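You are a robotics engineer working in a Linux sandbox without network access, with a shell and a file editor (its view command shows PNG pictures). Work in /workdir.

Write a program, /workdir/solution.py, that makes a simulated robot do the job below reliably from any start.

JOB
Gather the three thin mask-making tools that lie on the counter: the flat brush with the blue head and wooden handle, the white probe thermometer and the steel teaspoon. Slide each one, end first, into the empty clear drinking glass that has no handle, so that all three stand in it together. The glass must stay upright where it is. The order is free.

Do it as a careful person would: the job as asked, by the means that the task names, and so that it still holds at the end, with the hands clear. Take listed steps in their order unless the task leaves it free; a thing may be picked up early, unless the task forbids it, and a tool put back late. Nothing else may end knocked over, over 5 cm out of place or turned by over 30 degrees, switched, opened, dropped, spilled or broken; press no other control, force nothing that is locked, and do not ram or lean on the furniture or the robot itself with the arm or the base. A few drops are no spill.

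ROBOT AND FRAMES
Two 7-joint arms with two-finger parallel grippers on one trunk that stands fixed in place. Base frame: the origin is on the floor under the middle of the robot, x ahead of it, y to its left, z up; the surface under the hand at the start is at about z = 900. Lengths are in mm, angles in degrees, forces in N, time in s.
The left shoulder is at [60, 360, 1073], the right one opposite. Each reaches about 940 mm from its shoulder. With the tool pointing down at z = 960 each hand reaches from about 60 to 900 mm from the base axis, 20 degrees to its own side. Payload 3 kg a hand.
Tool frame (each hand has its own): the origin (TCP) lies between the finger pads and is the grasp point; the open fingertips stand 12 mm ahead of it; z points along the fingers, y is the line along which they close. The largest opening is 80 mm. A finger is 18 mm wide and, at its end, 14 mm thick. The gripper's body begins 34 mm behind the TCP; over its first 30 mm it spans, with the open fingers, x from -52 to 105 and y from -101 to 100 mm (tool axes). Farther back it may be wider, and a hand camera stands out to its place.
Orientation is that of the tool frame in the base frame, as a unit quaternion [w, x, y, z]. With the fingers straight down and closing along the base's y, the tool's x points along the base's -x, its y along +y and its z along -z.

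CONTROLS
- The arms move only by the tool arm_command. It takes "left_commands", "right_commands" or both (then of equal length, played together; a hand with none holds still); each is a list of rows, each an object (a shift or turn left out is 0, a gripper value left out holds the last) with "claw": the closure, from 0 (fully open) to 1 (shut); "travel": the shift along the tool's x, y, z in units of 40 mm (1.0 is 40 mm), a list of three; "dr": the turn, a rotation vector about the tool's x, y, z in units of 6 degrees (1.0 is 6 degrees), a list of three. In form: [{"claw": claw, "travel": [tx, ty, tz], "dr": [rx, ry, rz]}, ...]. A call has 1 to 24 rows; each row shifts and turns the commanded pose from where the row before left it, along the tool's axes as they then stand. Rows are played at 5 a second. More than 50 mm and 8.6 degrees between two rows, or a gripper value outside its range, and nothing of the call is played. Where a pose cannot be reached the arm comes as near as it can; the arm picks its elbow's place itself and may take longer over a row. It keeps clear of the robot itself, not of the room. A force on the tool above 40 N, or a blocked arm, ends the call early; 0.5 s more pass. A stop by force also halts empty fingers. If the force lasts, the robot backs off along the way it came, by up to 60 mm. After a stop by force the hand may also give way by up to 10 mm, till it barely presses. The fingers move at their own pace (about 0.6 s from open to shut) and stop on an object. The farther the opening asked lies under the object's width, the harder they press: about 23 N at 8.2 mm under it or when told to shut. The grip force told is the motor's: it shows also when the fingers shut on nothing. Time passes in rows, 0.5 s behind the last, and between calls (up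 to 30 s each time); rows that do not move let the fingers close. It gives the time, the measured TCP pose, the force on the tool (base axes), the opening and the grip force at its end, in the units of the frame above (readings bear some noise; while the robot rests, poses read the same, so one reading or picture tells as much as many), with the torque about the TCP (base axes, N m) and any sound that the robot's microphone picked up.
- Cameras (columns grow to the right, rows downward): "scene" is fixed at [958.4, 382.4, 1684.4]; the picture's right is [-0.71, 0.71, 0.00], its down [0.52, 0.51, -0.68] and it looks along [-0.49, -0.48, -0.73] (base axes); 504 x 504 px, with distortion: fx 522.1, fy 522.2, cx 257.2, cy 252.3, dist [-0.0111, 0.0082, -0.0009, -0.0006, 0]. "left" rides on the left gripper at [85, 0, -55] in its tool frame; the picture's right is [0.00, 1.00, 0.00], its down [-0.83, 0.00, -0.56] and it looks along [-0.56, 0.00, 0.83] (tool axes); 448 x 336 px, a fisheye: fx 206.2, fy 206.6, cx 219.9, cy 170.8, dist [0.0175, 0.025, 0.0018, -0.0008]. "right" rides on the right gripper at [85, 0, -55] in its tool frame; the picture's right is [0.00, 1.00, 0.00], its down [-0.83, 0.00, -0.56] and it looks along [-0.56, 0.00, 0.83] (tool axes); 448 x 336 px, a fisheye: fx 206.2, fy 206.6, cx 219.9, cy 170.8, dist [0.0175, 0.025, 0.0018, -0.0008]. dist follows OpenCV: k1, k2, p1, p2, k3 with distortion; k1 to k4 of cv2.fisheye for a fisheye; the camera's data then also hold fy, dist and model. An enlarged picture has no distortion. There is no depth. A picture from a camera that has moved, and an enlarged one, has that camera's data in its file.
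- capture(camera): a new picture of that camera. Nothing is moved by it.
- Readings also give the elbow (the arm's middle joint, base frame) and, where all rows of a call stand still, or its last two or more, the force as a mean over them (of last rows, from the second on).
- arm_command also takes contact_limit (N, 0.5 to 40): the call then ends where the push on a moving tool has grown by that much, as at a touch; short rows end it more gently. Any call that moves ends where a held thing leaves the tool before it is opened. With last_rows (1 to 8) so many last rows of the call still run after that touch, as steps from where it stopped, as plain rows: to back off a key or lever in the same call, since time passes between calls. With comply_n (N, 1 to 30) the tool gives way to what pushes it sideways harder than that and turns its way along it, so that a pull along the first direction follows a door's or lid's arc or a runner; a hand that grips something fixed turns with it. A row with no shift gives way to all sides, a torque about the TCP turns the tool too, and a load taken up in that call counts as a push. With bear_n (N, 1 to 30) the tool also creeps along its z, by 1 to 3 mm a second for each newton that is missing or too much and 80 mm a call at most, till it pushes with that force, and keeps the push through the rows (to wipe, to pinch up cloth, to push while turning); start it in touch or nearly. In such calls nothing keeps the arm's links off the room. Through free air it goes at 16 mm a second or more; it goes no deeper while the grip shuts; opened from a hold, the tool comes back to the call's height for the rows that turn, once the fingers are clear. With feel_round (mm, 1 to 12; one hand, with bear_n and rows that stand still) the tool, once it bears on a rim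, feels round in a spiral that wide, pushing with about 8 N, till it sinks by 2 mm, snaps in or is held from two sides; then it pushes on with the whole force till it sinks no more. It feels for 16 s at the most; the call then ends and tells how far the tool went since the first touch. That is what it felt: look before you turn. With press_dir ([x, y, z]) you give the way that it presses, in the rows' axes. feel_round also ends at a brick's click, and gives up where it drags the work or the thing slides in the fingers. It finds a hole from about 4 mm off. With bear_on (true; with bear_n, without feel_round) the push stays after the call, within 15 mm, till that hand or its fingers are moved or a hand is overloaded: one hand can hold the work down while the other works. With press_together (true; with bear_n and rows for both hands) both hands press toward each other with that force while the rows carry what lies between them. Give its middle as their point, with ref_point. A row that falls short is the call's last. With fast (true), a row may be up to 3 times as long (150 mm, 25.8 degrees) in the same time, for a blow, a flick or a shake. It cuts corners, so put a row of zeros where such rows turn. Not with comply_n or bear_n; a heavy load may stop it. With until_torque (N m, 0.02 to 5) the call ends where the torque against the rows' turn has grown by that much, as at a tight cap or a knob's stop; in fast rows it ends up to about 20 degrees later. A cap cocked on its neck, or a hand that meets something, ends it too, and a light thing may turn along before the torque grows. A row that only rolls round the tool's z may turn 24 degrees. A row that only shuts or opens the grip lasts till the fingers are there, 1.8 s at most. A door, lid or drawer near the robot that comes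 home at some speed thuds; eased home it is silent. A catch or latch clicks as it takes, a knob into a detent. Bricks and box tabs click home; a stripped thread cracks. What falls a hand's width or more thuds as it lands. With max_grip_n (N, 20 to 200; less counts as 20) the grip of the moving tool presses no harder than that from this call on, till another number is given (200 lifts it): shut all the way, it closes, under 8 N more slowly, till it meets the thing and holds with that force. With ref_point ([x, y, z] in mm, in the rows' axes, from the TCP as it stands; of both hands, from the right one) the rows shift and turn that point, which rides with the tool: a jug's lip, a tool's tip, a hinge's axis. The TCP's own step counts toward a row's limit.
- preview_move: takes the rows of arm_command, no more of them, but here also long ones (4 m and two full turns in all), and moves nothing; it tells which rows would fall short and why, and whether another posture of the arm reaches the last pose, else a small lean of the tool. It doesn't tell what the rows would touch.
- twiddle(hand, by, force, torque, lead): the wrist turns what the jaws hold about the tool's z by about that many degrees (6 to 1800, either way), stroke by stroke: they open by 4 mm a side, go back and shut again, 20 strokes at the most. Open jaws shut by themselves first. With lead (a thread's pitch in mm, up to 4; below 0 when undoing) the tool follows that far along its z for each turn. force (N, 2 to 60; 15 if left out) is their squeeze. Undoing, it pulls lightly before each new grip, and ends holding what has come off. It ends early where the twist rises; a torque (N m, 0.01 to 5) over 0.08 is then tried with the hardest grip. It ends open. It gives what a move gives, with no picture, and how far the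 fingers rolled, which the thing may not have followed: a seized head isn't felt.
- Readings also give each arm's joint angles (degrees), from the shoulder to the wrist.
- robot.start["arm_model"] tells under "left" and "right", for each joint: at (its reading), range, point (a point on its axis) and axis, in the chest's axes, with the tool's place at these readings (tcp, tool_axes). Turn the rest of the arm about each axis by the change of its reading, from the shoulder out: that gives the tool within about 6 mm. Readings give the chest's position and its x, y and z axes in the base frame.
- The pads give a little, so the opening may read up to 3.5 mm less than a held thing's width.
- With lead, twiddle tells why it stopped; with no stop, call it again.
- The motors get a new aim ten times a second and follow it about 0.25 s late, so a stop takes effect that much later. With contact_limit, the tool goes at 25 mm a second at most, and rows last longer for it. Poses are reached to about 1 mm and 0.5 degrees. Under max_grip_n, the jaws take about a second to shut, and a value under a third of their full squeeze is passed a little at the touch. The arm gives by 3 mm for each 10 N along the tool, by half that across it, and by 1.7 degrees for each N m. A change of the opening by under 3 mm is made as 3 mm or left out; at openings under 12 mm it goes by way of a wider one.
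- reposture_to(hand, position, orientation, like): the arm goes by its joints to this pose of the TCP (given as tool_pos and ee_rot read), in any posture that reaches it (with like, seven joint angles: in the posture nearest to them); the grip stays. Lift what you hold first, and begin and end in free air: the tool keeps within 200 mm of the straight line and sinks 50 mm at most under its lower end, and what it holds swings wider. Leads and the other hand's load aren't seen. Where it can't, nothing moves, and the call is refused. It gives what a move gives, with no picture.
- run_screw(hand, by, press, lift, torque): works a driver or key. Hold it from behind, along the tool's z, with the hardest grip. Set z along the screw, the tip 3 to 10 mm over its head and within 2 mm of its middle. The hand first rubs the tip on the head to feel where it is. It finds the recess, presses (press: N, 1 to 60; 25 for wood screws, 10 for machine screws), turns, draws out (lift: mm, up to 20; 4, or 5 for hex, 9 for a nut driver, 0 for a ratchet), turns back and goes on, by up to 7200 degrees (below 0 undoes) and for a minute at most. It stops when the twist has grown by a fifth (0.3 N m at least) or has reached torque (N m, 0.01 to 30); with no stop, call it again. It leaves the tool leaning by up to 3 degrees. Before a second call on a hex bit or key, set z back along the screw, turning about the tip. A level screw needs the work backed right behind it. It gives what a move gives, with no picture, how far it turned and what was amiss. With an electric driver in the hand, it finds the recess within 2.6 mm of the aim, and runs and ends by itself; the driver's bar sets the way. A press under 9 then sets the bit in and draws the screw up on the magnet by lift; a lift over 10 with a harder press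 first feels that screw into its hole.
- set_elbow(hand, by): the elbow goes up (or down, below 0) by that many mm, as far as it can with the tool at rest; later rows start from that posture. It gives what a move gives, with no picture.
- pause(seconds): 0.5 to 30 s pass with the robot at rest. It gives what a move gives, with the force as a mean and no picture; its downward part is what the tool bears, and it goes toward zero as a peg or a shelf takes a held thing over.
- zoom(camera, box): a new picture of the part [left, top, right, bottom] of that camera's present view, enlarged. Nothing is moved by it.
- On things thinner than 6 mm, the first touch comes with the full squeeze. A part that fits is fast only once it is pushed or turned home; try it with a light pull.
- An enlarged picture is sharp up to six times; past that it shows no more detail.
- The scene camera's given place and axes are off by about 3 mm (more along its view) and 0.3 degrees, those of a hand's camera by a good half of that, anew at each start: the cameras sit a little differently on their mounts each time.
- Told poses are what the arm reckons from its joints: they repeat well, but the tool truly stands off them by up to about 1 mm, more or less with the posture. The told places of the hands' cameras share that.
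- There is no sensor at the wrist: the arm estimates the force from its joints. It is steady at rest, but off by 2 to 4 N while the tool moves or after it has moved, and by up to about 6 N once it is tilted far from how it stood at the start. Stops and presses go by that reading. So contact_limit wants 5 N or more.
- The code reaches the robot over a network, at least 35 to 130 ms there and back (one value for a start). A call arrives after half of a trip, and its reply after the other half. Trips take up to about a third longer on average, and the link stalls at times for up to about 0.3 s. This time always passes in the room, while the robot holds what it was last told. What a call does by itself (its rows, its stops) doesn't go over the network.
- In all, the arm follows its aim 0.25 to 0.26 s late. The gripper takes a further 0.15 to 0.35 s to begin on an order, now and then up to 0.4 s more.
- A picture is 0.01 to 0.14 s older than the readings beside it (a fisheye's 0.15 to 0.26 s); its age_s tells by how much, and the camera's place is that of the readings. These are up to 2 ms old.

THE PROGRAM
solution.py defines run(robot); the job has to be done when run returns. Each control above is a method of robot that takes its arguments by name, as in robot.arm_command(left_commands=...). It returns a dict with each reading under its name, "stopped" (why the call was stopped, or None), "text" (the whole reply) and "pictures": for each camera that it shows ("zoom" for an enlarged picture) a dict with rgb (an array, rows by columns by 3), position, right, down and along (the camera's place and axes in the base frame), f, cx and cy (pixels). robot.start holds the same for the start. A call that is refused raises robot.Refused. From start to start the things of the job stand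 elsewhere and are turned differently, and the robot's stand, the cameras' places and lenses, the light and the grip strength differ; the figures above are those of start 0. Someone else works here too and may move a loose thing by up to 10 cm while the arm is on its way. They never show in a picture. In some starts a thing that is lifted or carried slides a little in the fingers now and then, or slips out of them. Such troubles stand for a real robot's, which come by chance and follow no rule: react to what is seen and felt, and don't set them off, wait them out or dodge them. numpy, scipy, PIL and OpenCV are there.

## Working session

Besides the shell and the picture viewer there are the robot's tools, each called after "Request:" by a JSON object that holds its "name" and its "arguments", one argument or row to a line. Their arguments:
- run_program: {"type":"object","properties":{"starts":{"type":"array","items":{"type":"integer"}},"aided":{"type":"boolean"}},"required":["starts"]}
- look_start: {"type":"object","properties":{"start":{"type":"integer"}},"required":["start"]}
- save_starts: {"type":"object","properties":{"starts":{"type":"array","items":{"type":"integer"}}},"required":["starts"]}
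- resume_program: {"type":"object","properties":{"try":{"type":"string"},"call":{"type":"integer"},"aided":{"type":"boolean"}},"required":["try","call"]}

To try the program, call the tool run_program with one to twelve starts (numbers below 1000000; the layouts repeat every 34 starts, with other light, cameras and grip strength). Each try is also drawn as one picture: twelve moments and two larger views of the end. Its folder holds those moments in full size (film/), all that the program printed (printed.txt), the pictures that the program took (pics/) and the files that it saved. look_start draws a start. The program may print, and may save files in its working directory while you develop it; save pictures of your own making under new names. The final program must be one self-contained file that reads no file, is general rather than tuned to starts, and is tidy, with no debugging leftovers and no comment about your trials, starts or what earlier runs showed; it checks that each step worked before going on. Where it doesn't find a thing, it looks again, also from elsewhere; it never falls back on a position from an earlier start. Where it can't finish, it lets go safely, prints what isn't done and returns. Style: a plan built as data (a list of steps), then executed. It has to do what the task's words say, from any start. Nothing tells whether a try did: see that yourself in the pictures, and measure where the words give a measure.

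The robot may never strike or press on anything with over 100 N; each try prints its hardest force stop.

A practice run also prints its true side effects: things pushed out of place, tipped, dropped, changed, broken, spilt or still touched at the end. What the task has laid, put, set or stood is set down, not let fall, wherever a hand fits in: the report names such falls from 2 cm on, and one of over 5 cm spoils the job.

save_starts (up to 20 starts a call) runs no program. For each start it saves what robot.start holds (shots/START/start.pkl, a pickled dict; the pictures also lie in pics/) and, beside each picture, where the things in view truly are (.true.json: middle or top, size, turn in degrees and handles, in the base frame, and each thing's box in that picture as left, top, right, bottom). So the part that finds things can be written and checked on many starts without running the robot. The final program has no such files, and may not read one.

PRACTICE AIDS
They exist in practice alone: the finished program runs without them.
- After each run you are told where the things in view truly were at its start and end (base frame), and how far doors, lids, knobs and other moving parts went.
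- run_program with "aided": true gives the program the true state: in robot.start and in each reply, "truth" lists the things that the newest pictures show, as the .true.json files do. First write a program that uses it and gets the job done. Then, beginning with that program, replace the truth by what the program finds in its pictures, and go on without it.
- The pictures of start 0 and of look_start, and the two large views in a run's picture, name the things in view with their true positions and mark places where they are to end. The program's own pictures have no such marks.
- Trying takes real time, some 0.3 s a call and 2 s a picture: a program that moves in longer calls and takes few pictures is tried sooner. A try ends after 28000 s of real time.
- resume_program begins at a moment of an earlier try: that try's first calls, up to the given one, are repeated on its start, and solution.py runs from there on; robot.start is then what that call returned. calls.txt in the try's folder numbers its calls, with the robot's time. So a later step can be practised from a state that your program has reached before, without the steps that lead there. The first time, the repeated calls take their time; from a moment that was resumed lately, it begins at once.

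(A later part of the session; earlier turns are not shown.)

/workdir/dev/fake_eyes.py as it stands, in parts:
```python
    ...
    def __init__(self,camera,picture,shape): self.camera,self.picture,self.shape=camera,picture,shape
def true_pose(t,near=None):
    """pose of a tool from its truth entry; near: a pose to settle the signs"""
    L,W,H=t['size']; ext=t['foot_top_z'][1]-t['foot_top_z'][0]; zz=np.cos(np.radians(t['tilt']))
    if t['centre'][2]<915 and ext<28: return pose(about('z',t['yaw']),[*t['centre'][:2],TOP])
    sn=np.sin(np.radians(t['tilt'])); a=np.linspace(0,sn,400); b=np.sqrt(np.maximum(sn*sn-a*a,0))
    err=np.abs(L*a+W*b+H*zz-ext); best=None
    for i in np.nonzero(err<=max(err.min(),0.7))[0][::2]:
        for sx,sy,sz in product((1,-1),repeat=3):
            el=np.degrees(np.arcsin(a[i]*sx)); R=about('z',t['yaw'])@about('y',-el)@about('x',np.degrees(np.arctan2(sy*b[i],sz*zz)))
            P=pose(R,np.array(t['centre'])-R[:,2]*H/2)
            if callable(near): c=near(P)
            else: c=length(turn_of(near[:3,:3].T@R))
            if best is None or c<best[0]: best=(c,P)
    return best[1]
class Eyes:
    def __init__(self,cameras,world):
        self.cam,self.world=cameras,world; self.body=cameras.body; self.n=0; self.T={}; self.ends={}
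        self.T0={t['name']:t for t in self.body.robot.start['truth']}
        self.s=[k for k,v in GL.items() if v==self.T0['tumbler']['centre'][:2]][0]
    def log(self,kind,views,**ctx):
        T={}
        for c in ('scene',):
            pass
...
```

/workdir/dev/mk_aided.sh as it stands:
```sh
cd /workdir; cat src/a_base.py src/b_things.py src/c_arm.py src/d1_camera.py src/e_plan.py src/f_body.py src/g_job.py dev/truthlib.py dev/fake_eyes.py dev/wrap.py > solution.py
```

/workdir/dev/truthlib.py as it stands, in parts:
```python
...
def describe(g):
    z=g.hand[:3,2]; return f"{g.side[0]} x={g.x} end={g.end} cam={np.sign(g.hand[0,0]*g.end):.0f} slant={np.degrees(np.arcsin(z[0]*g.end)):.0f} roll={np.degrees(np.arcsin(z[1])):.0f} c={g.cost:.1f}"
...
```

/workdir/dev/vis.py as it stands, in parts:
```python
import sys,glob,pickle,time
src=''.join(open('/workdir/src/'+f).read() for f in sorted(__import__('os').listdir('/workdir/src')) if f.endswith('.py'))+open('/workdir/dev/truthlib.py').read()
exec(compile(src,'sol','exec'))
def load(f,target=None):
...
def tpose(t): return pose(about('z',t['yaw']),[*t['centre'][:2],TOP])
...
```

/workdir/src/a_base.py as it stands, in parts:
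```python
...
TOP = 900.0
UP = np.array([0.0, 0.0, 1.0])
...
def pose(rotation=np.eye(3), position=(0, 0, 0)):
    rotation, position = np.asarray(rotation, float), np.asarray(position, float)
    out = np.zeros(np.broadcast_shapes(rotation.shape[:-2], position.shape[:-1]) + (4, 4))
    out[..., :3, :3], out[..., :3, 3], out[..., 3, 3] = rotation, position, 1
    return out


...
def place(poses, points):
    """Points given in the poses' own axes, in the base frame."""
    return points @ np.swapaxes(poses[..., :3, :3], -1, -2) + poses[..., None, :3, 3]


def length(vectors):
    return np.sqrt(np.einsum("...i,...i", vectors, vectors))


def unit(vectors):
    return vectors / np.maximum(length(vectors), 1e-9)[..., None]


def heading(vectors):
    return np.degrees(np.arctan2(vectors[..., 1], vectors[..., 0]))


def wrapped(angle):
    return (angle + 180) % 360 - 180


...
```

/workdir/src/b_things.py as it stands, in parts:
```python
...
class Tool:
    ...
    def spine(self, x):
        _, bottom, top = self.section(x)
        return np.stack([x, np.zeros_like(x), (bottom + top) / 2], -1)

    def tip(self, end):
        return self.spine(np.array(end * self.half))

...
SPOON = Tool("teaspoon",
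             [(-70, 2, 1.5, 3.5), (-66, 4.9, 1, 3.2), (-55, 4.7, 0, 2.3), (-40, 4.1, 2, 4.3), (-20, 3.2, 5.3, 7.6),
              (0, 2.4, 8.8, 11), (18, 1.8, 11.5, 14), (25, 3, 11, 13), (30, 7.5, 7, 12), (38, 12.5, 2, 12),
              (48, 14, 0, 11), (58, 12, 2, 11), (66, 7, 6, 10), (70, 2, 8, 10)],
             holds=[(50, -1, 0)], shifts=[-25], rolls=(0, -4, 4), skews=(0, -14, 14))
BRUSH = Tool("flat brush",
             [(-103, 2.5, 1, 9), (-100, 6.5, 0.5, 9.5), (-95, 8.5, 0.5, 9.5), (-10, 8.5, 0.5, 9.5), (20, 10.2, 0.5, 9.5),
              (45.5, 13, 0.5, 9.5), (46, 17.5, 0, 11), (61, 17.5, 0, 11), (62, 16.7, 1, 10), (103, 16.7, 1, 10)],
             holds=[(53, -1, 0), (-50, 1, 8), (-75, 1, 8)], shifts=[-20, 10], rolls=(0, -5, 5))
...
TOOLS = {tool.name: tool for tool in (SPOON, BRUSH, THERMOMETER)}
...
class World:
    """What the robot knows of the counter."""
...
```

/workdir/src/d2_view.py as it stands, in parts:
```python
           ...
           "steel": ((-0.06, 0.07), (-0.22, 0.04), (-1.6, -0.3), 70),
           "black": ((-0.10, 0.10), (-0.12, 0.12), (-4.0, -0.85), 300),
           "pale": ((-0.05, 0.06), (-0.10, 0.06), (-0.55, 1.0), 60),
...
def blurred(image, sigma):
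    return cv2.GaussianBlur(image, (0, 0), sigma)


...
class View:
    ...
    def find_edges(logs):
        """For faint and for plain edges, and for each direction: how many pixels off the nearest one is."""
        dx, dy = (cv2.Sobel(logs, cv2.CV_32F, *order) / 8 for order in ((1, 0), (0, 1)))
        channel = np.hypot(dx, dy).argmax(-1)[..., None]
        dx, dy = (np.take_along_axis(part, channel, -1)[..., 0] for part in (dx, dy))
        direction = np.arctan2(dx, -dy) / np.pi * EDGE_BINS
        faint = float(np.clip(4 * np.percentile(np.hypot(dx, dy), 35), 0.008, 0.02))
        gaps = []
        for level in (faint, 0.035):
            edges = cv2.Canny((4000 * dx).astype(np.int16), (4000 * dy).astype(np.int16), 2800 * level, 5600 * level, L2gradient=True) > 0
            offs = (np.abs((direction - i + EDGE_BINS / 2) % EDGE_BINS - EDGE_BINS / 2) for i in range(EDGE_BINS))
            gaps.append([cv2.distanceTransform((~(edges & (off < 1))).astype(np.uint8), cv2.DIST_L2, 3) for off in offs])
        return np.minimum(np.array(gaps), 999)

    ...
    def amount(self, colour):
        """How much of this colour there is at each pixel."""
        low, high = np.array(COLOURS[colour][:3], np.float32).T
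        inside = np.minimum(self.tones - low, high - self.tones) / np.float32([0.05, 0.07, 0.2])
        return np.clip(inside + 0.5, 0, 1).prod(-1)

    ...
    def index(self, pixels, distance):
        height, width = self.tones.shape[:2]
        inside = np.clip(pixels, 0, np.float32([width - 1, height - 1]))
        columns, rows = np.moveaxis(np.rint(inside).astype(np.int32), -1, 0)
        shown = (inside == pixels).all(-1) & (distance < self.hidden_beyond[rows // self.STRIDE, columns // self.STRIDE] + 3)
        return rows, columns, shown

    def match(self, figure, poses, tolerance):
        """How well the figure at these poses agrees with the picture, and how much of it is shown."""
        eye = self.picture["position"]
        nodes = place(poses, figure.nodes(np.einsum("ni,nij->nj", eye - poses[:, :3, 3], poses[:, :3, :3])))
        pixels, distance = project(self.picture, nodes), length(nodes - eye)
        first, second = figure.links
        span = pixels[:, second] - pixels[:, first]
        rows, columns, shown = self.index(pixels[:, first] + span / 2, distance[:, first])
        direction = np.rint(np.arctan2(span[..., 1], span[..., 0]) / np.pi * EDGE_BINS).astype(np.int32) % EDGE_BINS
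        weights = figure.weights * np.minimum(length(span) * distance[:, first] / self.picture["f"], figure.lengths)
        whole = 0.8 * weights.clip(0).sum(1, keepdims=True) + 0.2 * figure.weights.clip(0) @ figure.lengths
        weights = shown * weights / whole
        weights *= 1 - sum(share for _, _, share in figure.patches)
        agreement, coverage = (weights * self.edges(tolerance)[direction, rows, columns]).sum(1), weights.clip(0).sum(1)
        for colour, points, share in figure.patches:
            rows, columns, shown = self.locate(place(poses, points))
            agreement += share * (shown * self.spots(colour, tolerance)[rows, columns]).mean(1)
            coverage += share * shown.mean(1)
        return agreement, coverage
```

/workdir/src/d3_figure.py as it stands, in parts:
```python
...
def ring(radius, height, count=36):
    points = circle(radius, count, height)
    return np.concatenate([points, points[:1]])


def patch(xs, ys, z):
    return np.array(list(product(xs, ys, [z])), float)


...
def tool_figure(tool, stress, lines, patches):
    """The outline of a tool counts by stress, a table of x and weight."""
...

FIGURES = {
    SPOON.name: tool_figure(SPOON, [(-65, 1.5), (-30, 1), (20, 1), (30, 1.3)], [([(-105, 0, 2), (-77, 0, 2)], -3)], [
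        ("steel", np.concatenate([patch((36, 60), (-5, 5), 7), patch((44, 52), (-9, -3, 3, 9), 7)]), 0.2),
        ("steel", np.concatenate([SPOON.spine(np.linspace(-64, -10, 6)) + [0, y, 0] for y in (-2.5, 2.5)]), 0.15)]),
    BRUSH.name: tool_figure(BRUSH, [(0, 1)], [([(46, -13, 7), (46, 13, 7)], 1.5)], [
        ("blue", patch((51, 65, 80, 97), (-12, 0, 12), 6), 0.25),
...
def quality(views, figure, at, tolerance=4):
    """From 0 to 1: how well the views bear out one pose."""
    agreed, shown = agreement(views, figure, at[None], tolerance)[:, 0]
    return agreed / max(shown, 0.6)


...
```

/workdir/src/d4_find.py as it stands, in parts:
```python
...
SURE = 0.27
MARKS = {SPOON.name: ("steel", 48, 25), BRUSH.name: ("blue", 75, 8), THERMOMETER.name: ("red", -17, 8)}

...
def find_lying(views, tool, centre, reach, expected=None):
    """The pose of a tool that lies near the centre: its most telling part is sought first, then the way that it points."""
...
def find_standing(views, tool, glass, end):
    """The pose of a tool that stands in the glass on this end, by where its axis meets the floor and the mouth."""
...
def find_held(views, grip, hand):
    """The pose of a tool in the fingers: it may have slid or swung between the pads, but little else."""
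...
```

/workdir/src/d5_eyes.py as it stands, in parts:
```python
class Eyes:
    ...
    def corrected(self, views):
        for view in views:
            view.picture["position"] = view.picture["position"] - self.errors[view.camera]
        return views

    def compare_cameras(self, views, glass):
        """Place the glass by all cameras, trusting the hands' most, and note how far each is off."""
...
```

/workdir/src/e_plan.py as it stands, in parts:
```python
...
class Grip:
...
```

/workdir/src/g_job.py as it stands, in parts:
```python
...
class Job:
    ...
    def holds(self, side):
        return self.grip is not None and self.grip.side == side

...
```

View /workdir/dev/v.png

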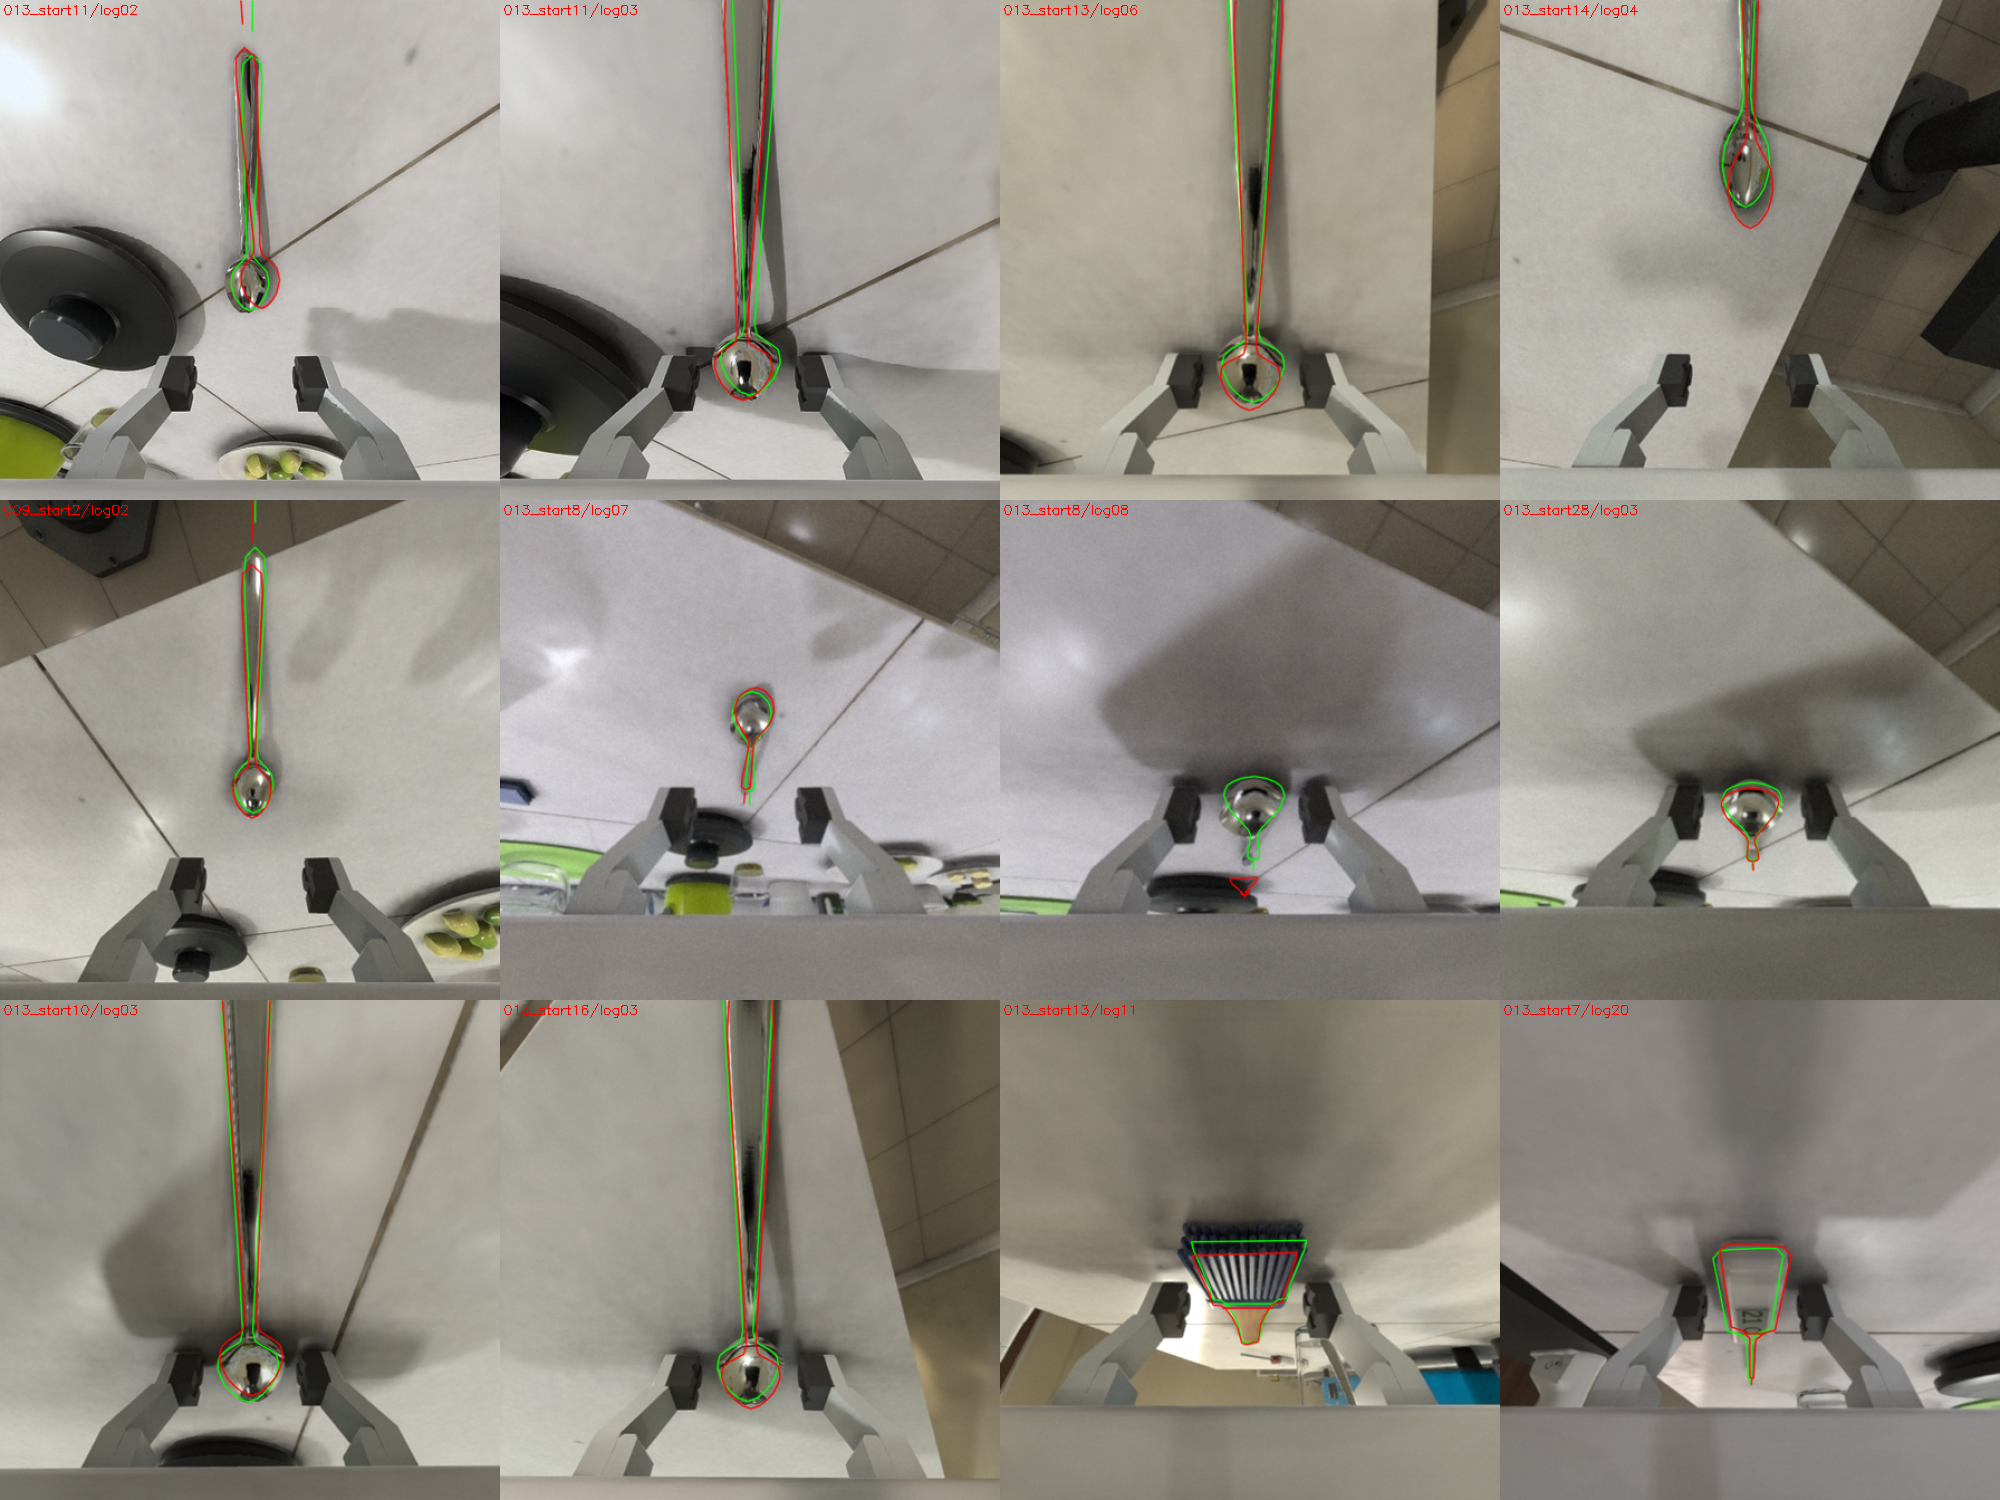

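```bash
cd /workdir; python3 - <<'E'
p='/workdir/src/d2_view.py'; s=open(p).read()
s=s.replace('''        """How much of this colour there is at each pixel."""
''','''        """How much of this colour there is at each pixel; glint is the play of light and dark on bright metal."""
        if colour == "glint":
            light, sigma = self.tones[..., 2], max(1.2, 1.2 * self.scale)
            return np.clip(blurred(np.abs(light - blurred(light, sigma)), sigma) / 0.09, 0, 1) * self.amount("grey")
''')
s=s.replace('''           "black":''','''           "grey": ((-0.08, 0.10), (-0.28, 0.08), (-4.0, 2.0), 0),
           "glint": (None, None, None, 70),
           "black":''')
s=s.replace("for level in (faint, 0.035):","for level in (faint, 0.035, 0.07):").replace("For faint and for plain edges","For faint, plain and strong edges")
s=s.replace("sum(share for _, _, share in figure.patches)","sum(max(share, 0) for _, _, share in figure.patches)").replace("coverage += share * shown.mean(1)","coverage += max(share, 0) * shown.mean(1)")
open(p,'w').write(s)
p='/workdir/src/d3_figure.py'; s=open(p).read()
a=s.index('    SPOON.name: tool_figure'); b=s.index('    BRUSH.name: tool_figure')
s=s[:a]+'''    SPOON.name: tool_figure(SPOON, [(-65, 1.5), (-30, 1), (22, 1), (28, 0.4)], [(BOWL, 1.3), ([(-105, 0, 2), (-77, 0, 2)], -3)], [
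        ("glint", np.concatenate([(BOWL[::2] - BOWL.mean(0)) * size + BOWL.mean(0) - 2 * UP for size in (0.4, 0.8)]), 0.2),
        ("glint", BOWL[3:-3] + 6 * unit(BOWL[3:-3] - BOWL.mean(0)) - 2 * UP, -0.12),
        ("steel", np.concatenate([patch((36, 60), (-5, 5), 7), patch((44, 52), (-9, -3, 3, 9), 7)]), 0.08),
        ("steel", np.concatenate([SPOON.spine(np.linspace(-64, -10, 6)) + [0, y, 0] for y in (-2.5, 2.5)]), 0.12)]),
'''+s[b:]
s=s.replace("FIGURES = {","BOWL = ring(1, 0, 24) * [-22, 14, 0] + [48, 0, 11]\nFIGURES = {")
open(p,'w').write(s)
p='/workdir/src/d4_find.py'; s=open(p).read()
s=s.replace('("steel", 48, 25)','("glint", 48, 25)'); open(p,'w').write(s)
E
cd dev; cat > t10.py <<'E'
from vis import *
import vis
np.set_printoptions(precision=1,suppress=True,linewidth=200)
D=[]
for f in sorted(glob.glob('/workdir/runs/013_start*/log*_hover.pkl')+glob.glob('/workdir/runs/009_start*/log*_hover.pkl')):
    d=pickle.load(open(f,'rb'))
    if d['tool']!='teaspoon': continue
    d=load(f); d['f']=f[14:-10]; d['T']=tpose(d['truth']['teaspoon']); d['old']=d['world']['lying']['teaspoon']
    if length(d['T'][:3,3]-d['old'][:3,3])<3: D.append(d)
def test(show=False):
    E=[]
    for d in D:
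        V=d['V']; low=V[0].picture['position'][2]<1000
        P=find_lying(V,SPOON,d['old'][:2,3]+38*d['old'][:2,0],(25,25) if low else (150,150),d['old'])
        e=(np.linalg.inv(d['T'])@P@[50,0,0,1])[:2]-[50,0]; E.append([*e,wrapped(heading(P[:3,0])-heading(d['T'][:3,0])),100*quality(V,vis.FIGURES['teaspoon'],P),100*quality(V,vis.FIGURES['teaspoon'],P,2)])
        if show: print(d['f'],'low' if low else '   ',np.array(E[-1]))
    E=np.array(E); print('mean',E.mean(0),'std',E.std(0))
if __name__=='__main__': test(True)
E
python3 t10.py
```

```text
009_start0/log02     [-1.   0.1 -1.3 53.7 47.3]
009_start0/log05     [ 0.6  1.3 -1.2 50.2 41.5]
009_start1/log02     [-1.2 -1.8  0.2 51.2 43.1]
009_start2/log02     [ 0.2 -0.5  0.4 51.1 43.6]
009_start2/log05     [ 1.3  2.6  1.7 46.1 37.7]
009_start3/log02     [ 0.8  1.8  1.1 50.6 43.2]
009_start6/log02     [-0.9 -0.1  0.6 47.8 41.3]
013_start10/log02     [-0.8  2.   0.6 53.  44.6]
013_start10/log03 low [-5.2  1.8  1.2 43.  39.9]
013_start11/log02     [-0.5 -3.4 -0.5 46.7 38.9]
013_start11/log03 low [ 0.2 -2.9 -0.6 45.  42.7]
013_start13/log02     [-0.6 -1.8 -0.5 48.1 39.8]
013_start13/log04     [-0.1 -0.7 -0.9 42.6 39.3]
013_start13/log05     [-1.8 -1.5 -1.2 52.1 46.1]
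013_start13/log06 low [-1.3 -1.  -0.6 49.6 47.3]
013_start14/log02     [ 0.4 -1.5 -0.3 57.2 50.9]
013_start14/log04     [ 1.2 -1.6 -0.4 40.8 35.2]
013_start14/log05     [-1.9 -0.9 -0.3 51.3 44.9]
013_start14/log06 low [ 0.8 -0.7 -0.2 36.9 30.8]
013_start14/log10     [-1.8 -1.5 -0.3 51.3 45.3]
013_start14/log11 low [-4.7 -0.7  0.1 46.1 42.9]
013_start16/log02     [ 1.1  0.9 -0.6 46.6 38.9]
013_start16/log03 low [ 0.7  1.2  0.4 45.5 43.2]
013_start28/log02     [ 1.  -0.2  0.6 45.5 40.3]
013_start28/log03 low [-3.9  0.2  0.5 34.8 29.5]
013_start7/log02     [-0.8  0.2 -0.8 51.1 43.8]
013_start7/log03 low [-1.5 -0.2 -0.2 44.2 40.4]
013_start8/log02     [-2.6  2.1 -0.9 39.6 32.6]
013_start8/log03 low [-6.6  1.7 -0.4 34.3 28.4]
013_start8/log07     [-6.   1.5 -1.5 46.9 39.7]
013_start8/log08 low [-15.5   3.2  -0.8  36.7  30.2]
mean [-1.6 -0.  -0.2 46.4 40.4] std [3.3 1.6 0.8 5.6 5.4]
```

```bash
cd /workdir/dev; python3 - <<'E'
s=open('fake_eyes.py').read(); a=s.index('def true_pose'); b=s.index('class Eyes')
open('truthlib.py','a').write('\n'+s[a:b])
E
cat > t11.py <<'E'
from vis import *
np.set_printoptions(precision=0,suppress=True,linewidth=200)
def cen(P,t): return place(P,np.array([[0,0,t['size'][2]/2]]))[0]
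for run in sorted(glob.glob('/workdir/runs/013_start*')+glob.glob('/workdir/runs/009_start*'))[int(sys.argv[1])::2]:
    w=World(); E=Eyes(None,w); ends={}
    for f in sorted(glob.glob(run+'/log*_glass.pkl')+glob.glob(run+'/log*_held.pkl')):
        d=load(f); V=d['V']; T=d['truth']; g=np.array([*T['tumbler']['centre'][:2],TOP]); t0=time.time()
        if d['kind']=='glass':
            E.compare_cameras(V,g); out=f"{f[14:-10]} G {length(w.glass-g):.0f} q{quality(V,GLASS_FIGURE,pose(position=w.glass)):.2f}"
            for n,tool in TOOLS.items():
                t=T[n]; inn=t['centre'][2]>940; end=ends.get(n,tool.holds[0][1]); F=FIGURES[n]
                P=find_standing(V,tool,w.glass,end); Q=find_standing(V,tool,w.glass,-end) if inn else P
                if inn:
                    Tp=true_pose(t,P); out+=f" | {n[:5]} c{length(cen(P,t)-t['centre']):.0f} top{length(place(P,tool.tip(-end)[None])-place(Tp,tool.tip(-end)[None]))[0]:.0f} q{quality(V,F,P):.2f} r{quality(V,F,Q):.2f}"
                else: out+=f" | {n[:5]} -- q{quality(V,F,P):.2f}"
            print(out,f't{time.time()-t0:.0f}',flush=True)
        else:
            n=d['tool']; tool=TOOLS[n]; grip=Grip(d['side'],tool,*d['grip'],0); ends[n]=grip.end; t=T[n]
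            E.corrected([v for v in V if v.camera!=grip.side])
            P=find_held(V,grip,d['hand']); nom=d['hand']@np.linalg.inv(grip.hand); Tp=true_pose(t,P); tip=lambda P:place(P,tool.tip(grip.end)[None])[0]
            print(f"{f[14:-9]} H {n[:5]} {describe(grip)[:22]} c{length(cen(P,t)-t['centre']):.0f} (nom {length(cen(nom,t)-t['centre']):.0f}) tip",(tip(P)-tip(Tp))@d['hand'][:3,:3],f"q{quality(V,FIGURES[n],P):.2f}",' '.join(v.camera[0]+'%.2f/%.2f'%tuple(np.ravel(v.match(FIGURES[n],P[None],4))) for v in V),flush=True)
E
export OMP_NUM_THREADS=1 OPENBLAS_NUM_THREADS=1; python3 t11.py 0 > o1.txt 2>&1 & python3 t11.py 1 > o2.txt 2>&1; wait; grep -h ' H ' o1.txt o2.txt | sort -k3,3 | sed 's/_start/./; s/log//'; grep -v -h ' H ' o1.txt o2.txt | sed 's/_start/./; s/log//'
```

```text
009.0/10 H flat  r x=53 end=-1 cam=1 sl c4 (nom 1) tip [4. 1. 0.] q0.68 s0.57/0.79 l0.52/0.71 r0.54/0.89
009.0/11 H flat  r x=53 end=-1 cam=1 sl c5 (nom 7) tip [ 0. 10. 16.] q0.64 s0.63/0.96 l0.67/0.99 r0.52/0.90
009.1/07 H flat  l x=53 end=-1 cam=-1 s c4 (nom 1) tip [-1. -4.  6.] q0.60 s0.50/0.68 r0.54/0.75 l0.37/0.91
009.1/08 H flat  l x=53 end=-1 cam=-1 s c3 (nom 3) tip [-2. -2. -1.] q0.64 s0.51/0.70 r0.24/0.35 l0.52/0.92
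009.2/10 H flat  r x=53 end=-1 cam=1 sl c4 (nom 1) tip [ 3. -1. -1.] q0.71 s0.29/0.39 l0.52/0.70 r0.60/0.90
009.2/11 H flat  r x=53 end=-1 cam=1 sl c2 (nom 2) tip [ 2. -0. -1.] q0.68 s0.67/0.94 l0.67/0.96 r0.56/0.90
009.3/07 H flat  r x=53 end=-1 cam=1 sl c5 (nom 1) tip [ 4. -1. -1.] q0.62 s0.55/0.83 l0.53/0.93 r0.62/0.99
009.3/08 H flat  r x=53 end=-1 cam=1 sl c6 (nom 1) tip [ 7. -2. -2.] q0.66 s0.67/0.93 l0.68/0.97 r0.56/0.97
009.5/08 H flat  r x=-75 end=1 cam=-1 s c1 (nom 1) tip [-0.  2. -3.] q0.68 s0.62/0.84 l0.66/0.90 r0.48/0.88
009.5/09 H flat  r x=-75 end=1 cam=-1 s c1 (nom 0) tip [-1.  1. -1.] q0.65 s0.71/0.98 l0.60/0.79 r0.40/0.86
009.6/07 H flat  r x=53 end=-1 cam=1 sl c3 (nom 0) tip [ 2. -0. -1.] q0.70 s0.45/0.65 l0.61/0.81 r0.59/0.90
013.10/09 H flat  r x=53 end=-1 cam=1 sl c5 (nom 1) tip [ 5.  1. -1.] q0.68 s0.55/0.73 l0.13/0.22 r0.57/0.90
013.10/10 H flat  r x=53 end=-1 cam=1 sl c3 (nom 1) tip [ 4. -0. -2.] q0.67 s0.41/0.54 l0.64/0.97 r0.56/0.90
013.11/09 H flat  r x=53 end=-1 cam=-1 s c3 (nom 1) tip [3. 0. 0.] q0.59 s0.51/0.77 l0.54/0.84 r0.45/0.93
013.11/10 H flat  r x=53 end=-1 cam=-1 s c4 (nom 2) tip [ 2.  2. -1.] q0.58 s0.61/0.92 l0.52/0.84 r0.44/0.92
013.13/12 H flat  l x=53 end=-1 cam=-1 s c3 (nom 1) tip [ 3. -2.  2.] q0.60 s0.54/0.71 r0.62/0.92 l0.34/0.89
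013.13/13 H flat  l x=53 end=-1 cam=-1 s c4 (nom 1) tip [-1. -4.  2.] q0.64 s0.65/0.91 r0.46/0.65 l0.45/0.88
013.14/17 H flat  r x=53 end=-1 cam=1 sl c2 (nom 1) tip [ 1. -1. -2.] q0.71 s0.14/0.19 l0.43/0.60 r0.57/0.82
013.14/18 H flat  r x=53 end=-1 cam=1 sl c3 (nom 1) tip [ 2. -2. -1.] q0.67 s0.52/0.78 l0.66/0.97 r0.54/0.83
013.16/09 H flat  r x=53 end=-1 cam=1 sl c4 (nom 1) tip [3. 1. 2.] q0.67 s0.43/0.56 l0.32/0.46 r0.49/0.83
013.16/10 H flat  r x=53 end=-1 cam=1 sl c2 (nom 1) tip [2. 0. 0.] q0.69 s0.47/0.64 l0.68/0.96 r0.53/0.83
013.28/09 H flat  r x=-75 end=1 cam=1 sl c2 (nom 1) tip [ 0.  3. -4.] q0.71 s0.64/0.88 l0.59/0.83 r0.44/0.65
013.28/10 H flat  r x=-75 end=1 cam=1 sl c2 (nom 23) tip [-1. -2.  0.] q0.71 s0.12/0.20 l0.74/0.99 r0.67/0.97
013.28/11 H flat  r x=-75 end=1 cam=1 sl c2 (nom 1) tip [ 1.  1. -2.] q0.67 s0.31/0.49 l0.73/0.99 r0.61/0.97
013.7/09 H flat  r x=53 end=-1 cam=1 sl c4 (nom 3) tip [-2. -3.  3.] q0.65 s0.29/0.49 l0.53/0.76 r0.54/0.86
013.7/10 H flat  r x=53 end=-1 cam=1 sl c3 (nom 8) tip [2. 2. 3.] q0.60 s0.22/0.44 l0.66/0.97 r0.51/0.90
013.8/15 H flat  l x=53 end=-1 cam=1 sl c3 (nom 3) tip [-1. -4.  1.] q0.69 s0.43/0.66 r0.58/0.80 l0.68/0.98
013.8/16 H flat  l x=53 end=-1 cam=1 sl c4 (nom 2) tip [-4. -2.  2.] q0.63 s0.64/0.92 r0.34/0.50 l0.55/0.99
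009.0/14 H probe r x=-60 end=1 cam=1 sl c1 (nom 1) tip [ 1. -0.  1.] q0.65 s0.49/0.75 l0.30/0.45 r0.52/0.84
009.0/15 H probe r x=-60 end=1 cam=1 sl c5 (nom 7) tip [ 5. -1. -0.] q0.49 s0.49/0.95 l0.50/0.98 r0.34/0.79
009.1/11 H probe l x=-80 end=1 cam=1 sl c10 (nom 2) tip [-11.  -1.  16.] q0.57 s0.51/0.92 r0.41/0.79 l0.55/0.89
009.1/12 H probe l x=-80 end=1 cam=1 sl c3 (nom 2) tip [ 2. -2.  0.] q0.52 s0.41/0.97 r0.52/0.94 l0.46/0.79
009.2/14 H probe r x=-60 end=1 cam=1 sl c5 (nom 0) tip [  4.  -1. -11.] q0.65 s0.13/0.22 l0.10/0.15 r0.57/0.85
009.2/15 H probe r x=-60 end=1 cam=1 sl c1 (nom 1) tip [-0.  3. -1.] q0.59 s0.53/0.85 l0.56/0.94 r0.49/0.88
009.3/11 H probe r x=-60 end=1 cam=1 sl c8 (nom 0) tip [ 7. -0. -6.] q0.58 s0.45/0.75 l0.03/0.15 r0.58/0.92
009.3/12 H probe r x=-60 end=1 cam=1 sl c2 (nom 0) tip [ 2.  2. -1.] q0.56 s0.55/0.88 l0.56/0.98 r0.45/0.94
009.5/12 H probe r x=-80 end=1 cam=1 sl c2 (nom 1) tip [0. 1. 2.] q0.65 s0.48/0.73 l0.49/0.72 r0.43/0.71
009.5/13 H probe r x=-80 end=1 cam=1 sl c3 (nom 1) tip [0. 4. 4.] q0.61 s0.58/0.77 l0.43/0.94 r0.46/0.71
013.10/14 H probe r x=-60 end=1 cam=-1 s c2 (nom 1) tip [-0. -1. -1.] q0.49 s0.51/0.81 l0.04/0.07 r0.32/0.88
013.10/15 H probe r x=-60 end=1 cam=-1 s c3 (nom 3) tip [-1.  2. -1.] q0.35 s0.17/0.80 l0.43/0.81 r0.25/0.83
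013.11/14 H probe r x=-42 end=1 cam=1 sl c7 (nom 0) tip [-6.  3.  4.] q0.62 s0.46/0.71 l0.50/0.77 r0.47/0.81
013.11/15 H probe r x=-42 end=1 cam=1 sl c4 (nom 1) tip [ 3.  2. -1.] q0.55 s0.48/0.93 l0.50/0.93 r0.49/0.80
013.13/17 H probe r x=-60 end=1 cam=1 sl c2 (nom 1) tip [ 1.  1. -0.] q0.66 s0.49/0.68 l0.50/0.84 r0.57/0.87
013.13/18 H probe r x=-60 end=1 cam=1 sl c4 (nom 1) tip [-2.  1.  4.] q0.58 s0.22/0.35 l0.54/0.99 r0.52/0.87
013.14/22 H probe r x=-60 end=1 cam=1 sl c3 (nom 1) tip [ 3. -2. -0.] q0.66 s0.53/0.80 l0.00/0.07 r0.59/0.85
013.14/23 H probe r x=-60 end=1 cam=1 sl c3 (nom 7) tip [-1. -1.  2.] q0.51 s0.37/0.88 l0.19/0.36 r0.53/0.90
013.16/14 H probe r x=-60 end=1 cam=1 sl c1 (nom 1) tip [-1.  1.  2.] q0.67 s0.53/0.76 l0.49/0.86 r0.71/0.95
013.16/15 H probe r x=-60 end=1 cam=1 sl c2 (nom 10) tip [ 1. -4.  2.] q0.66 s0.46/0.73 l0.66/1.00 r0.68/0.99
013.28/15 H probe r x=-80 end=1 cam=1 sl c1 (nom 0) tip [ 1.  0. -4.] q0.63 s0.09/0.13 l0.46/0.90 r0.67/0.91
013.28/16 H probe r x=-80 end=1 cam=1 sl c2 (nom 5) tip [ 2.  2. -1.] q0.52 s0.35/0.85 l0.49/0.98 r0.59/0.94
013.7/16 H probe l x=5 end=1 cam=1 slan c2 (nom 1) tip [ 0.  2. -3.] q0.51 s0.33/0.60 r0.22/0.42 l0.28/0.60
013.7/17 H probe l x=5 end=1 cam=1 slan c3 (nom 1) tip [-2. -0.  1.] q0.57 s0.06/0.10 r0.14/0.21 l0.29/0.56
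013.7/21 H probe l x=-60 end=1 cam=-1 s c6 (nom 1) tip [6. 0. 1.] q0.51 s0.56/0.78 r0.52/0.83 l0.17/0.82
013.7/22 H probe l x=-60 end=1 cam=-1 s c2 (nom 5) tip [ 1.  0. -2.] q0.38 s0.26/0.48 r0.27/0.44 l0.14/0.84
013.8/25 H probe r x=-80 end=1 cam=1 sl c2 (nom 1) tip [-2. -1.  5.] q0.49 s0.27/0.81 l0.00/0.01 r0.60/0.95
013.8/26 H probe r x=-80 end=1 cam=1 sl c2 (nom 13) tip [-1. -2.  0.] q0.48 s0.18/0.79 l0.51/0.89 r0.58/0.97
009.0/06 H teasp l x=50 end=-1 cam=1 sl c5 (nom 1) tip [-3.  1.  5.] q0.50 s0.05/0.17 r0.35/0.61 l0.46/0.93
009.0/07 H teasp l x=50 end=-1 cam=1 sl c3 (nom 1) tip [-1.  2.  5.] q0.46 s0.13/0.36 r0.39/0.69 l0.38/0.91
009.1/03 H teasp l x=50 end=-1 cam=1 sl c3 (nom 1) tip [ 3. -1. -1.] q0.54 s0.26/0.54 r0.29/0.45 l0.44/0.87
009.1/04 H teasp l x=50 end=-1 cam=1 sl c2 (nom 2) tip [-1. -2. -3.] q0.44 s0.29/0.71 r0.18/0.35 l0.37/0.88
009.2/06 H teasp l x=50 end=-1 cam=1 sl c2 (nom 1) tip [-0. -2.  2.] q0.51 s0.05/0.10 r0.31/0.47 l0.39/0.89
009.2/07 H teasp l x=50 end=-1 cam=1 sl c1 (nom 1) tip [ 1. -7. -7.] q0.42 s0.19/0.46 r0.31/0.67 l0.34/0.87
009.3/03 H teasp l x=50 end=-1 cam=1 sl c4 (nom 1) tip [ 1.  2. -7.] q0.48 s0.34/0.69 r0.07/0.10 l0.38/0.87
009.3/04 H teasp l x=50 end=-1 cam=1 sl c3 (nom 1) tip [2. 2. 1.] q0.44 s0.19/0.55 r0.35/0.69 l0.39/0.88
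009.5/04 H teasp l x=50 end=-1 cam=1 sl c3 (nom 1) tip [-0. -2.  4.] q0.53 s0.07/0.16 r0.02/0.07 l0.55/0.99
009.5/05 H teasp l x=50 end=-1 cam=1 sl c2 (nom 1) tip [1. 2. 1.] q0.54 s0.44/0.67 r0.39/0.74 l0.48/0.98
009.6/03 H teasp l x=50 end=-1 cam=-1 s c1 (nom 1) tip [1. 0. 1.] q0.46 s0.40/0.61 r0.37/0.83 l0.29/0.88
009.6/04 H teasp l x=50 end=-1 cam=-1 s c5 (nom 1) tip [-4. -1.  1.] q0.41 s0.27/0.69 r0.40/0.71 l0.26/0.88
013.10/04 H teasp l x=50 end=-1 cam=1 sl c4 (nom 1) tip [1. 2. 5.] q0.58 s0.30/0.43 r0.44/0.74 l0.46/0.91
013.10/05 H teasp l x=50 end=-1 cam=1 sl c3 (nom 1) tip [1. 2. 5.] q0.47 s0.27/0.64 r0.36/0.57 l0.35/0.88
013.11/04 H teasp l x=50 end=-1 cam=1 sl c2 (nom 1) tip [-0. -3. -3.] q0.48 s0.05/0.07 r0.45/0.92 l0.41/0.88
013.11/05 H teasp l x=50 end=-1 cam=1 sl c4 (nom 1) tip [-1. -2.  5.] q0.41 s0.05/0.10 r0.40/0.97 l0.36/0.90
013.13/07 H teasp l x=50 end=-1 cam=1 sl c4 (nom 0) tip [ 1. -1. -6.] q0.49 s0.41/0.69 r0.33/0.87 l0.44/0.87
013.13/08 H teasp l x=50 end=-1 cam=1 sl c3 (nom 1) tip [ 2.  0. -1.] q0.42 s0.23/0.63 r0.35/0.80 l0.37/0.88
013.14/07 H teasp l x=50 end=-1 cam=-1 s c2 (nom 1) tip [-3.  1. -4.] q0.40 s0.42/0.92 r0.35/0.90 l0.32/0.90
013.14/12 H teasp l x=50 end=-1 cam=1 sl c6 (nom 1) tip [ 5. -2. -5.] q0.51 s0.46/0.76 r0.38/0.86 l0.42/0.84
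013.14/13 H teasp l x=50 end=-1 cam=1 sl c2 (nom 1) tip [ 1. -0.  3.] q0.45 s0.24/0.79 r0.44/0.71 l0.40/0.88
013.16/04 H teasp l x=50 end=-1 cam=1 sl c3 (nom 1) tip [-1.  1.  3.] q0.50 s0.36/0.66 r0.41/0.89 l0.47/0.91
013.16/05 H teasp l x=50 end=-1 cam=1 sl c0 (nom 4) tip [-0. -1.  1.] q0.40 s0.31/0.91 r0.31/0.69 l0.40/0.95
013.28/04 H teasp l x=50 end=-1 cam=-1 s c2 (nom 1) tip [2. 1. 2.] q0.38 s0.29/0.47 r0.11/0.33 l0.22/0.88
013.28/05 H teasp l x=50 end=-1 cam=-1 s c4 (nom 1) tip [-3. -2.  4.] q0.46 s0.36/0.66 r0.41/0.71 l0.25/0.86
013.7/04 H teasp l x=50 end=-1 cam=1 sl c4 (nom 1) tip [ 2. -0. -3.] q0.51 s0.36/0.71 r0.45/0.86 l0.45/0.88
013.7/05 H teasp l x=50 end=-1 cam=1 sl c1 (nom 2) tip [ 1.  0. -1.] q0.47 s0.33/0.67 r0.35/0.69 l0.38/0.88
013.8/04 H teasp l x=50 end=-1 cam=-1 s c4 (nom 1) tip [-2. -2.  3.] q0.35 s0.23/0.34 r0.21/0.49 l0.15/0.88
013.8/09 H teasp l x=50 end=-1 cam=-1 s c4 (nom 1) tip [-2. -3.  2.] q0.42 s0.39/0.67 r0.17/0.35 l0.23/0.87
013.8/10 H teasp l x=50 end=-1 cam=-1 s c2 (nom 1) tip [ 1. -2.  4.] q0.38 s0.25/0.46 r0.22/0.39 l0.17/0.86
009.0/01 G 3 q0.76 | teasp -- q0.20 | flat  -- q0.09 | probe -- q0.10 t6
009.0/04 G 2 q0.75 | teasp -- q0.21 | flat  -- q0.10 | probe -- q0.12 t4
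009.0/08 G 3 q0.69 | teasp c4 top4 q0.42 r0.34 | flat  -- q0.08 | probe -- q0.22 t4
009.0/12 G 3 q0.65 | teasp c4 top11 q0.30 r0.28 | flat  c4 top4 q0.57 r0.29 | probe -- q0.20 t5
009.0/16 G 3 q0.60 | teasp c3 top8 q0.30 r0.30 | flat  c4 top4 q0.57 r0.29 | probe c5 top6 q0.46 r0.20 t6
009.2/01 G 1 q0.73 | teasp -- q0.22 | flat  -- q0.07 | probe -- q0.11 t3
009.2/04 G 4 q0.72 | teasp -- q0.22 | flat  -- q0.07 | probe -- q0.10 t5
009.2/08 G 2 q0.66 | teasp c3 top4 q0.49 r0.36 | flat  -- q0.08 | probe -- q0.22 t7
009.2/12 G 2 q0.60 | teasp c3 top1 q0.45 r0.32 | flat  c4 top4 q0.64 r0.26 | probe -- q0.22 t6
009.2/16 G 3 q0.54 | teasp c4 top2 q0.40 r0.30 | flat  c4 top4 q0.60 r0.26 | probe c3 top2 q0.46 r0.24 t8
009.5/01 G 1 q0.67 | teasp -- q0.16 | flat  -- q0.12 | probe -- q0.09 t4
009.5/06 G 1 q0.63 | teasp c1 top1 q0.46 r0.31 | flat  -- q0.08 | probe -- q0.22 t7
009.5/10 G 1 q0.58 | teasp c2 top1 q0.37 r0.29 | flat  c5 top10 q0.63 r0.29 | probe -- q0.19 t7
013.10/01 G 3 q0.70 | teasp -- q0.23 | flat  -- q0.09 | probe -- q0.20 t5
013.10/06 G 2 q0.66 | teasp c3 top4 q0.48 r0.30 | flat  -- q0.08 | probe -- q0.22 t6
013.10/11 G 2 q0.59 | teasp c3 top3 q0.39 r0.27 | flat  c4 top4 q0.64 r0.29 | probe -- q0.22 t5
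013.10/16 G 2 q0.54 | teasp c3 top4 q0.39 r0.26 | flat  c4 top5 q0.62 r0.28 | probe c4 top3 q0.34 r0.21 t5
013.13/01 G 3 q0.73 | teasp -- q0.22 | flat  -- q0.11 | probe -- q0.12 t3
013.13/09 G 3 q0.69 | teasp c2 top9 q0.42 r0.36 | flat  -- q0.11 | probe -- q0.19 t4
013.13/14 G 3 q0.64 | teasp c3 top7 q0.37 r0.28 | flat  c5 top4 q0.66 r0.27 | probe -- q0.22 t5
013.13/19 G 3 q0.60 | teasp c3 top7 q0.37 r0.28 | flat  c5 top5 q0.66 r0.26 | probe c4 top3 q0.47 r0.20 t6
013.16/01 G 1 q0.76 | teasp -- q0.22 | flat  -- q0.07 | probe -- q0.10 t5
013.16/06 G 1 q0.72 | teasp c2 top2 q0.47 r0.36 | flat  -- q0.09 | probe -- q0.22 t4
013.16/11 G 1 q0.63 | teasp c2 top2 q0.39 r0.33 | flat  c3 top3 q0.65 r0.27 | probe -- q0.22 t5
013.16/16 G 1 q0.60 | teasp c3 top3 q0.38 r0.33 | flat  c3 top2 q0.62 r0.24 | probe c1 top7 q0.37 r0.23 t6
013.7/01 G 3 q0.72 | teasp -- q0.18 | flat  -- q0.07 | probe -- q0.10 t4
013.7/06 G 3 q0.66 | teasp c2 top4 q0.41 r0.32 | flat  -- q0.10 | probe -- q0.24 t6
013.7/11 G 3 q0.64 | teasp c4 top13 q0.31 r0.25 | flat  c2 top3 q0.67 r0.31 | probe -- q0.22 t5
013.7/13 G 3 q0.64 | teasp c3 top4 q0.32 r0.24 | flat  c3 top3 q0.67 r0.31 | probe -- q0.21 t5
013.7/23 G 3 q0.58 | teasp c3 top3 q0.31 r0.23 | flat  c4 top3 q0.61 r0.28 | probe c3 top4 q0.47 r0.20 t5
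009.1/01 G 3 q0.69 | teasp -- q0.25 | flat  -- q0.10 | probe -- q0.17 t4
009.1/05 G 3 q0.65 | teasp c3 top10 q0.43 r0.26 | flat  -- q0.09 | probe -- q0.20 t4
009.1/09 G 2 q0.56 | teasp c3 top8 q0.37 r0.26 | flat  c4 top10 q0.66 r0.31 | probe -- q0.20 t5
009.1/13 G 2 q0.57 | teasp c5 top6 q0.31 r0.28 | flat  c4 top8 q0.65 r0.30 | probe c3 top5 q0.47 r0.22 t6
009.3/01 G 2 q0.73 | teasp -- q0.20 | flat  -- q0.07 | probe -- q0.09 t3
009.3/05 G 2 q0.67 | teasp c3 top2 q0.43 r0.34 | flat  -- q0.09 | probe -- q0.20 t5
009.3/09 G 2 q0.58 | teasp c4 top2 q0.37 r0.31 | flat  c5 top5 q0.62 r0.26 | probe -- q0.22 t6
009.3/13 G 2 q0.55 | teasp c3 top2 q0.36 r0.31 | flat  c4 top4 q0.62 r0.26 | probe c3 top13 q0.39 r0.21 t9
009.6/01 G 1 q0.71 | teasp -- q0.14 | flat  -- q0.13 | probe -- q0.09 t6
009.6/05 G 1 q0.65 | teasp c1 top2 q0.38 r0.27 | flat  -- q0.14 | probe -- q0.19 t8
013.11/01 G 2 q0.74 | teasp -- q0.23 | flat  -- q0.09 | probe -- q0.14 t4
013.11/06 G 2 q0.69 | teasp c2 top1 q0.47 r0.34 | flat  -- q0.09 | probe -- q0.20 t6
013.11/11 G 2 q0.63 | teasp c3 top2 q0.41 r0.33 | flat  c4 top4 q0.64 r0.26 | probe -- q0.21 t5
013.11/16 G 1 q0.57 | teasp c3 top2 q0.42 r0.33 | flat  c4 top4 q0.63 r0.26 | probe c2 top2 q0.45 r0.21 t6
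013.14/01 G 4 q0.73 | teasp -- q0.21 | flat  -- q0.09 | probe -- q0.10 t3
013.14/09 G 4 q0.73 | teasp -- q0.20 | flat  -- q0.10 | probe -- q0.09 t3
013.14/14 G 3 q0.69 | teasp c3 top2 q0.43 r0.36 | flat  -- q0.12 | probe -- q0.21 t4
013.14/19 G 3 q0.63 | teasp c2 top19 q0.23 r0.23 | flat  c3 top4 q0.65 r0.30 | probe -- q0.20 t4
013.14/24 G 3 q0.60 | teasp c7 top20 q0.29 r0.29 | flat  c3 top3 q0.62 r0.28 | probe c3 top5 q0.46 r0.21 t5
013.28/01 G 2 q0.75 | teasp -- q0.14 | flat  -- q0.06 | probe -- q0.09 t3
013.28/06 G 2 q0.69 | teasp c3 top4 q0.46 r0.34 | flat  -- q0.09 | probe -- q0.23 t4
013.28/12 G 3 q0.60 | teasp c3 top7 q0.38 r0.28 | flat  c4 top3 q0.60 r0.29 | probe -- q0.20 t5
013.28/17 G 3 q0.59 | teasp c2 top3 q0.36 r0.26 | flat  c5 top4 q0.56 r0.29 | probe c4 top3 q0.37 r0.24 t8
013.8/01 G 5 q0.74 | teasp -- q0.23 | flat  -- q0.06 | probe -- q0.07 t3
013.8/06 G 4 q0.73 | teasp -- q0.23 | flat  -- q0.05 | probe -- q0.07 t4
013.8/12 G 5 q0.67 | teasp c4 top7 q0.46 r0.32 | flat  -- q0.09 | probe -- q0.22 t4
013.8/17 G 5 q0.60 | teasp c4 top7 q0.44 r0.30 | flat  c6 top9 q0.60 r0.25 | probe -- q0.21 t5
013.8/22 G 5 q0.60 | teasp c4 top6 q0.44 r0.29 | flat  c5 top8 q0.60 r0.25 | probe -- q0.21 t5
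013.8/27 G 5 q0.54 | teasp c4 top10 q0.41 r0.29 | flat  c6 top7 q0.60 r0.25 | probe c4 top3 q0.42 r0.21 t5
```

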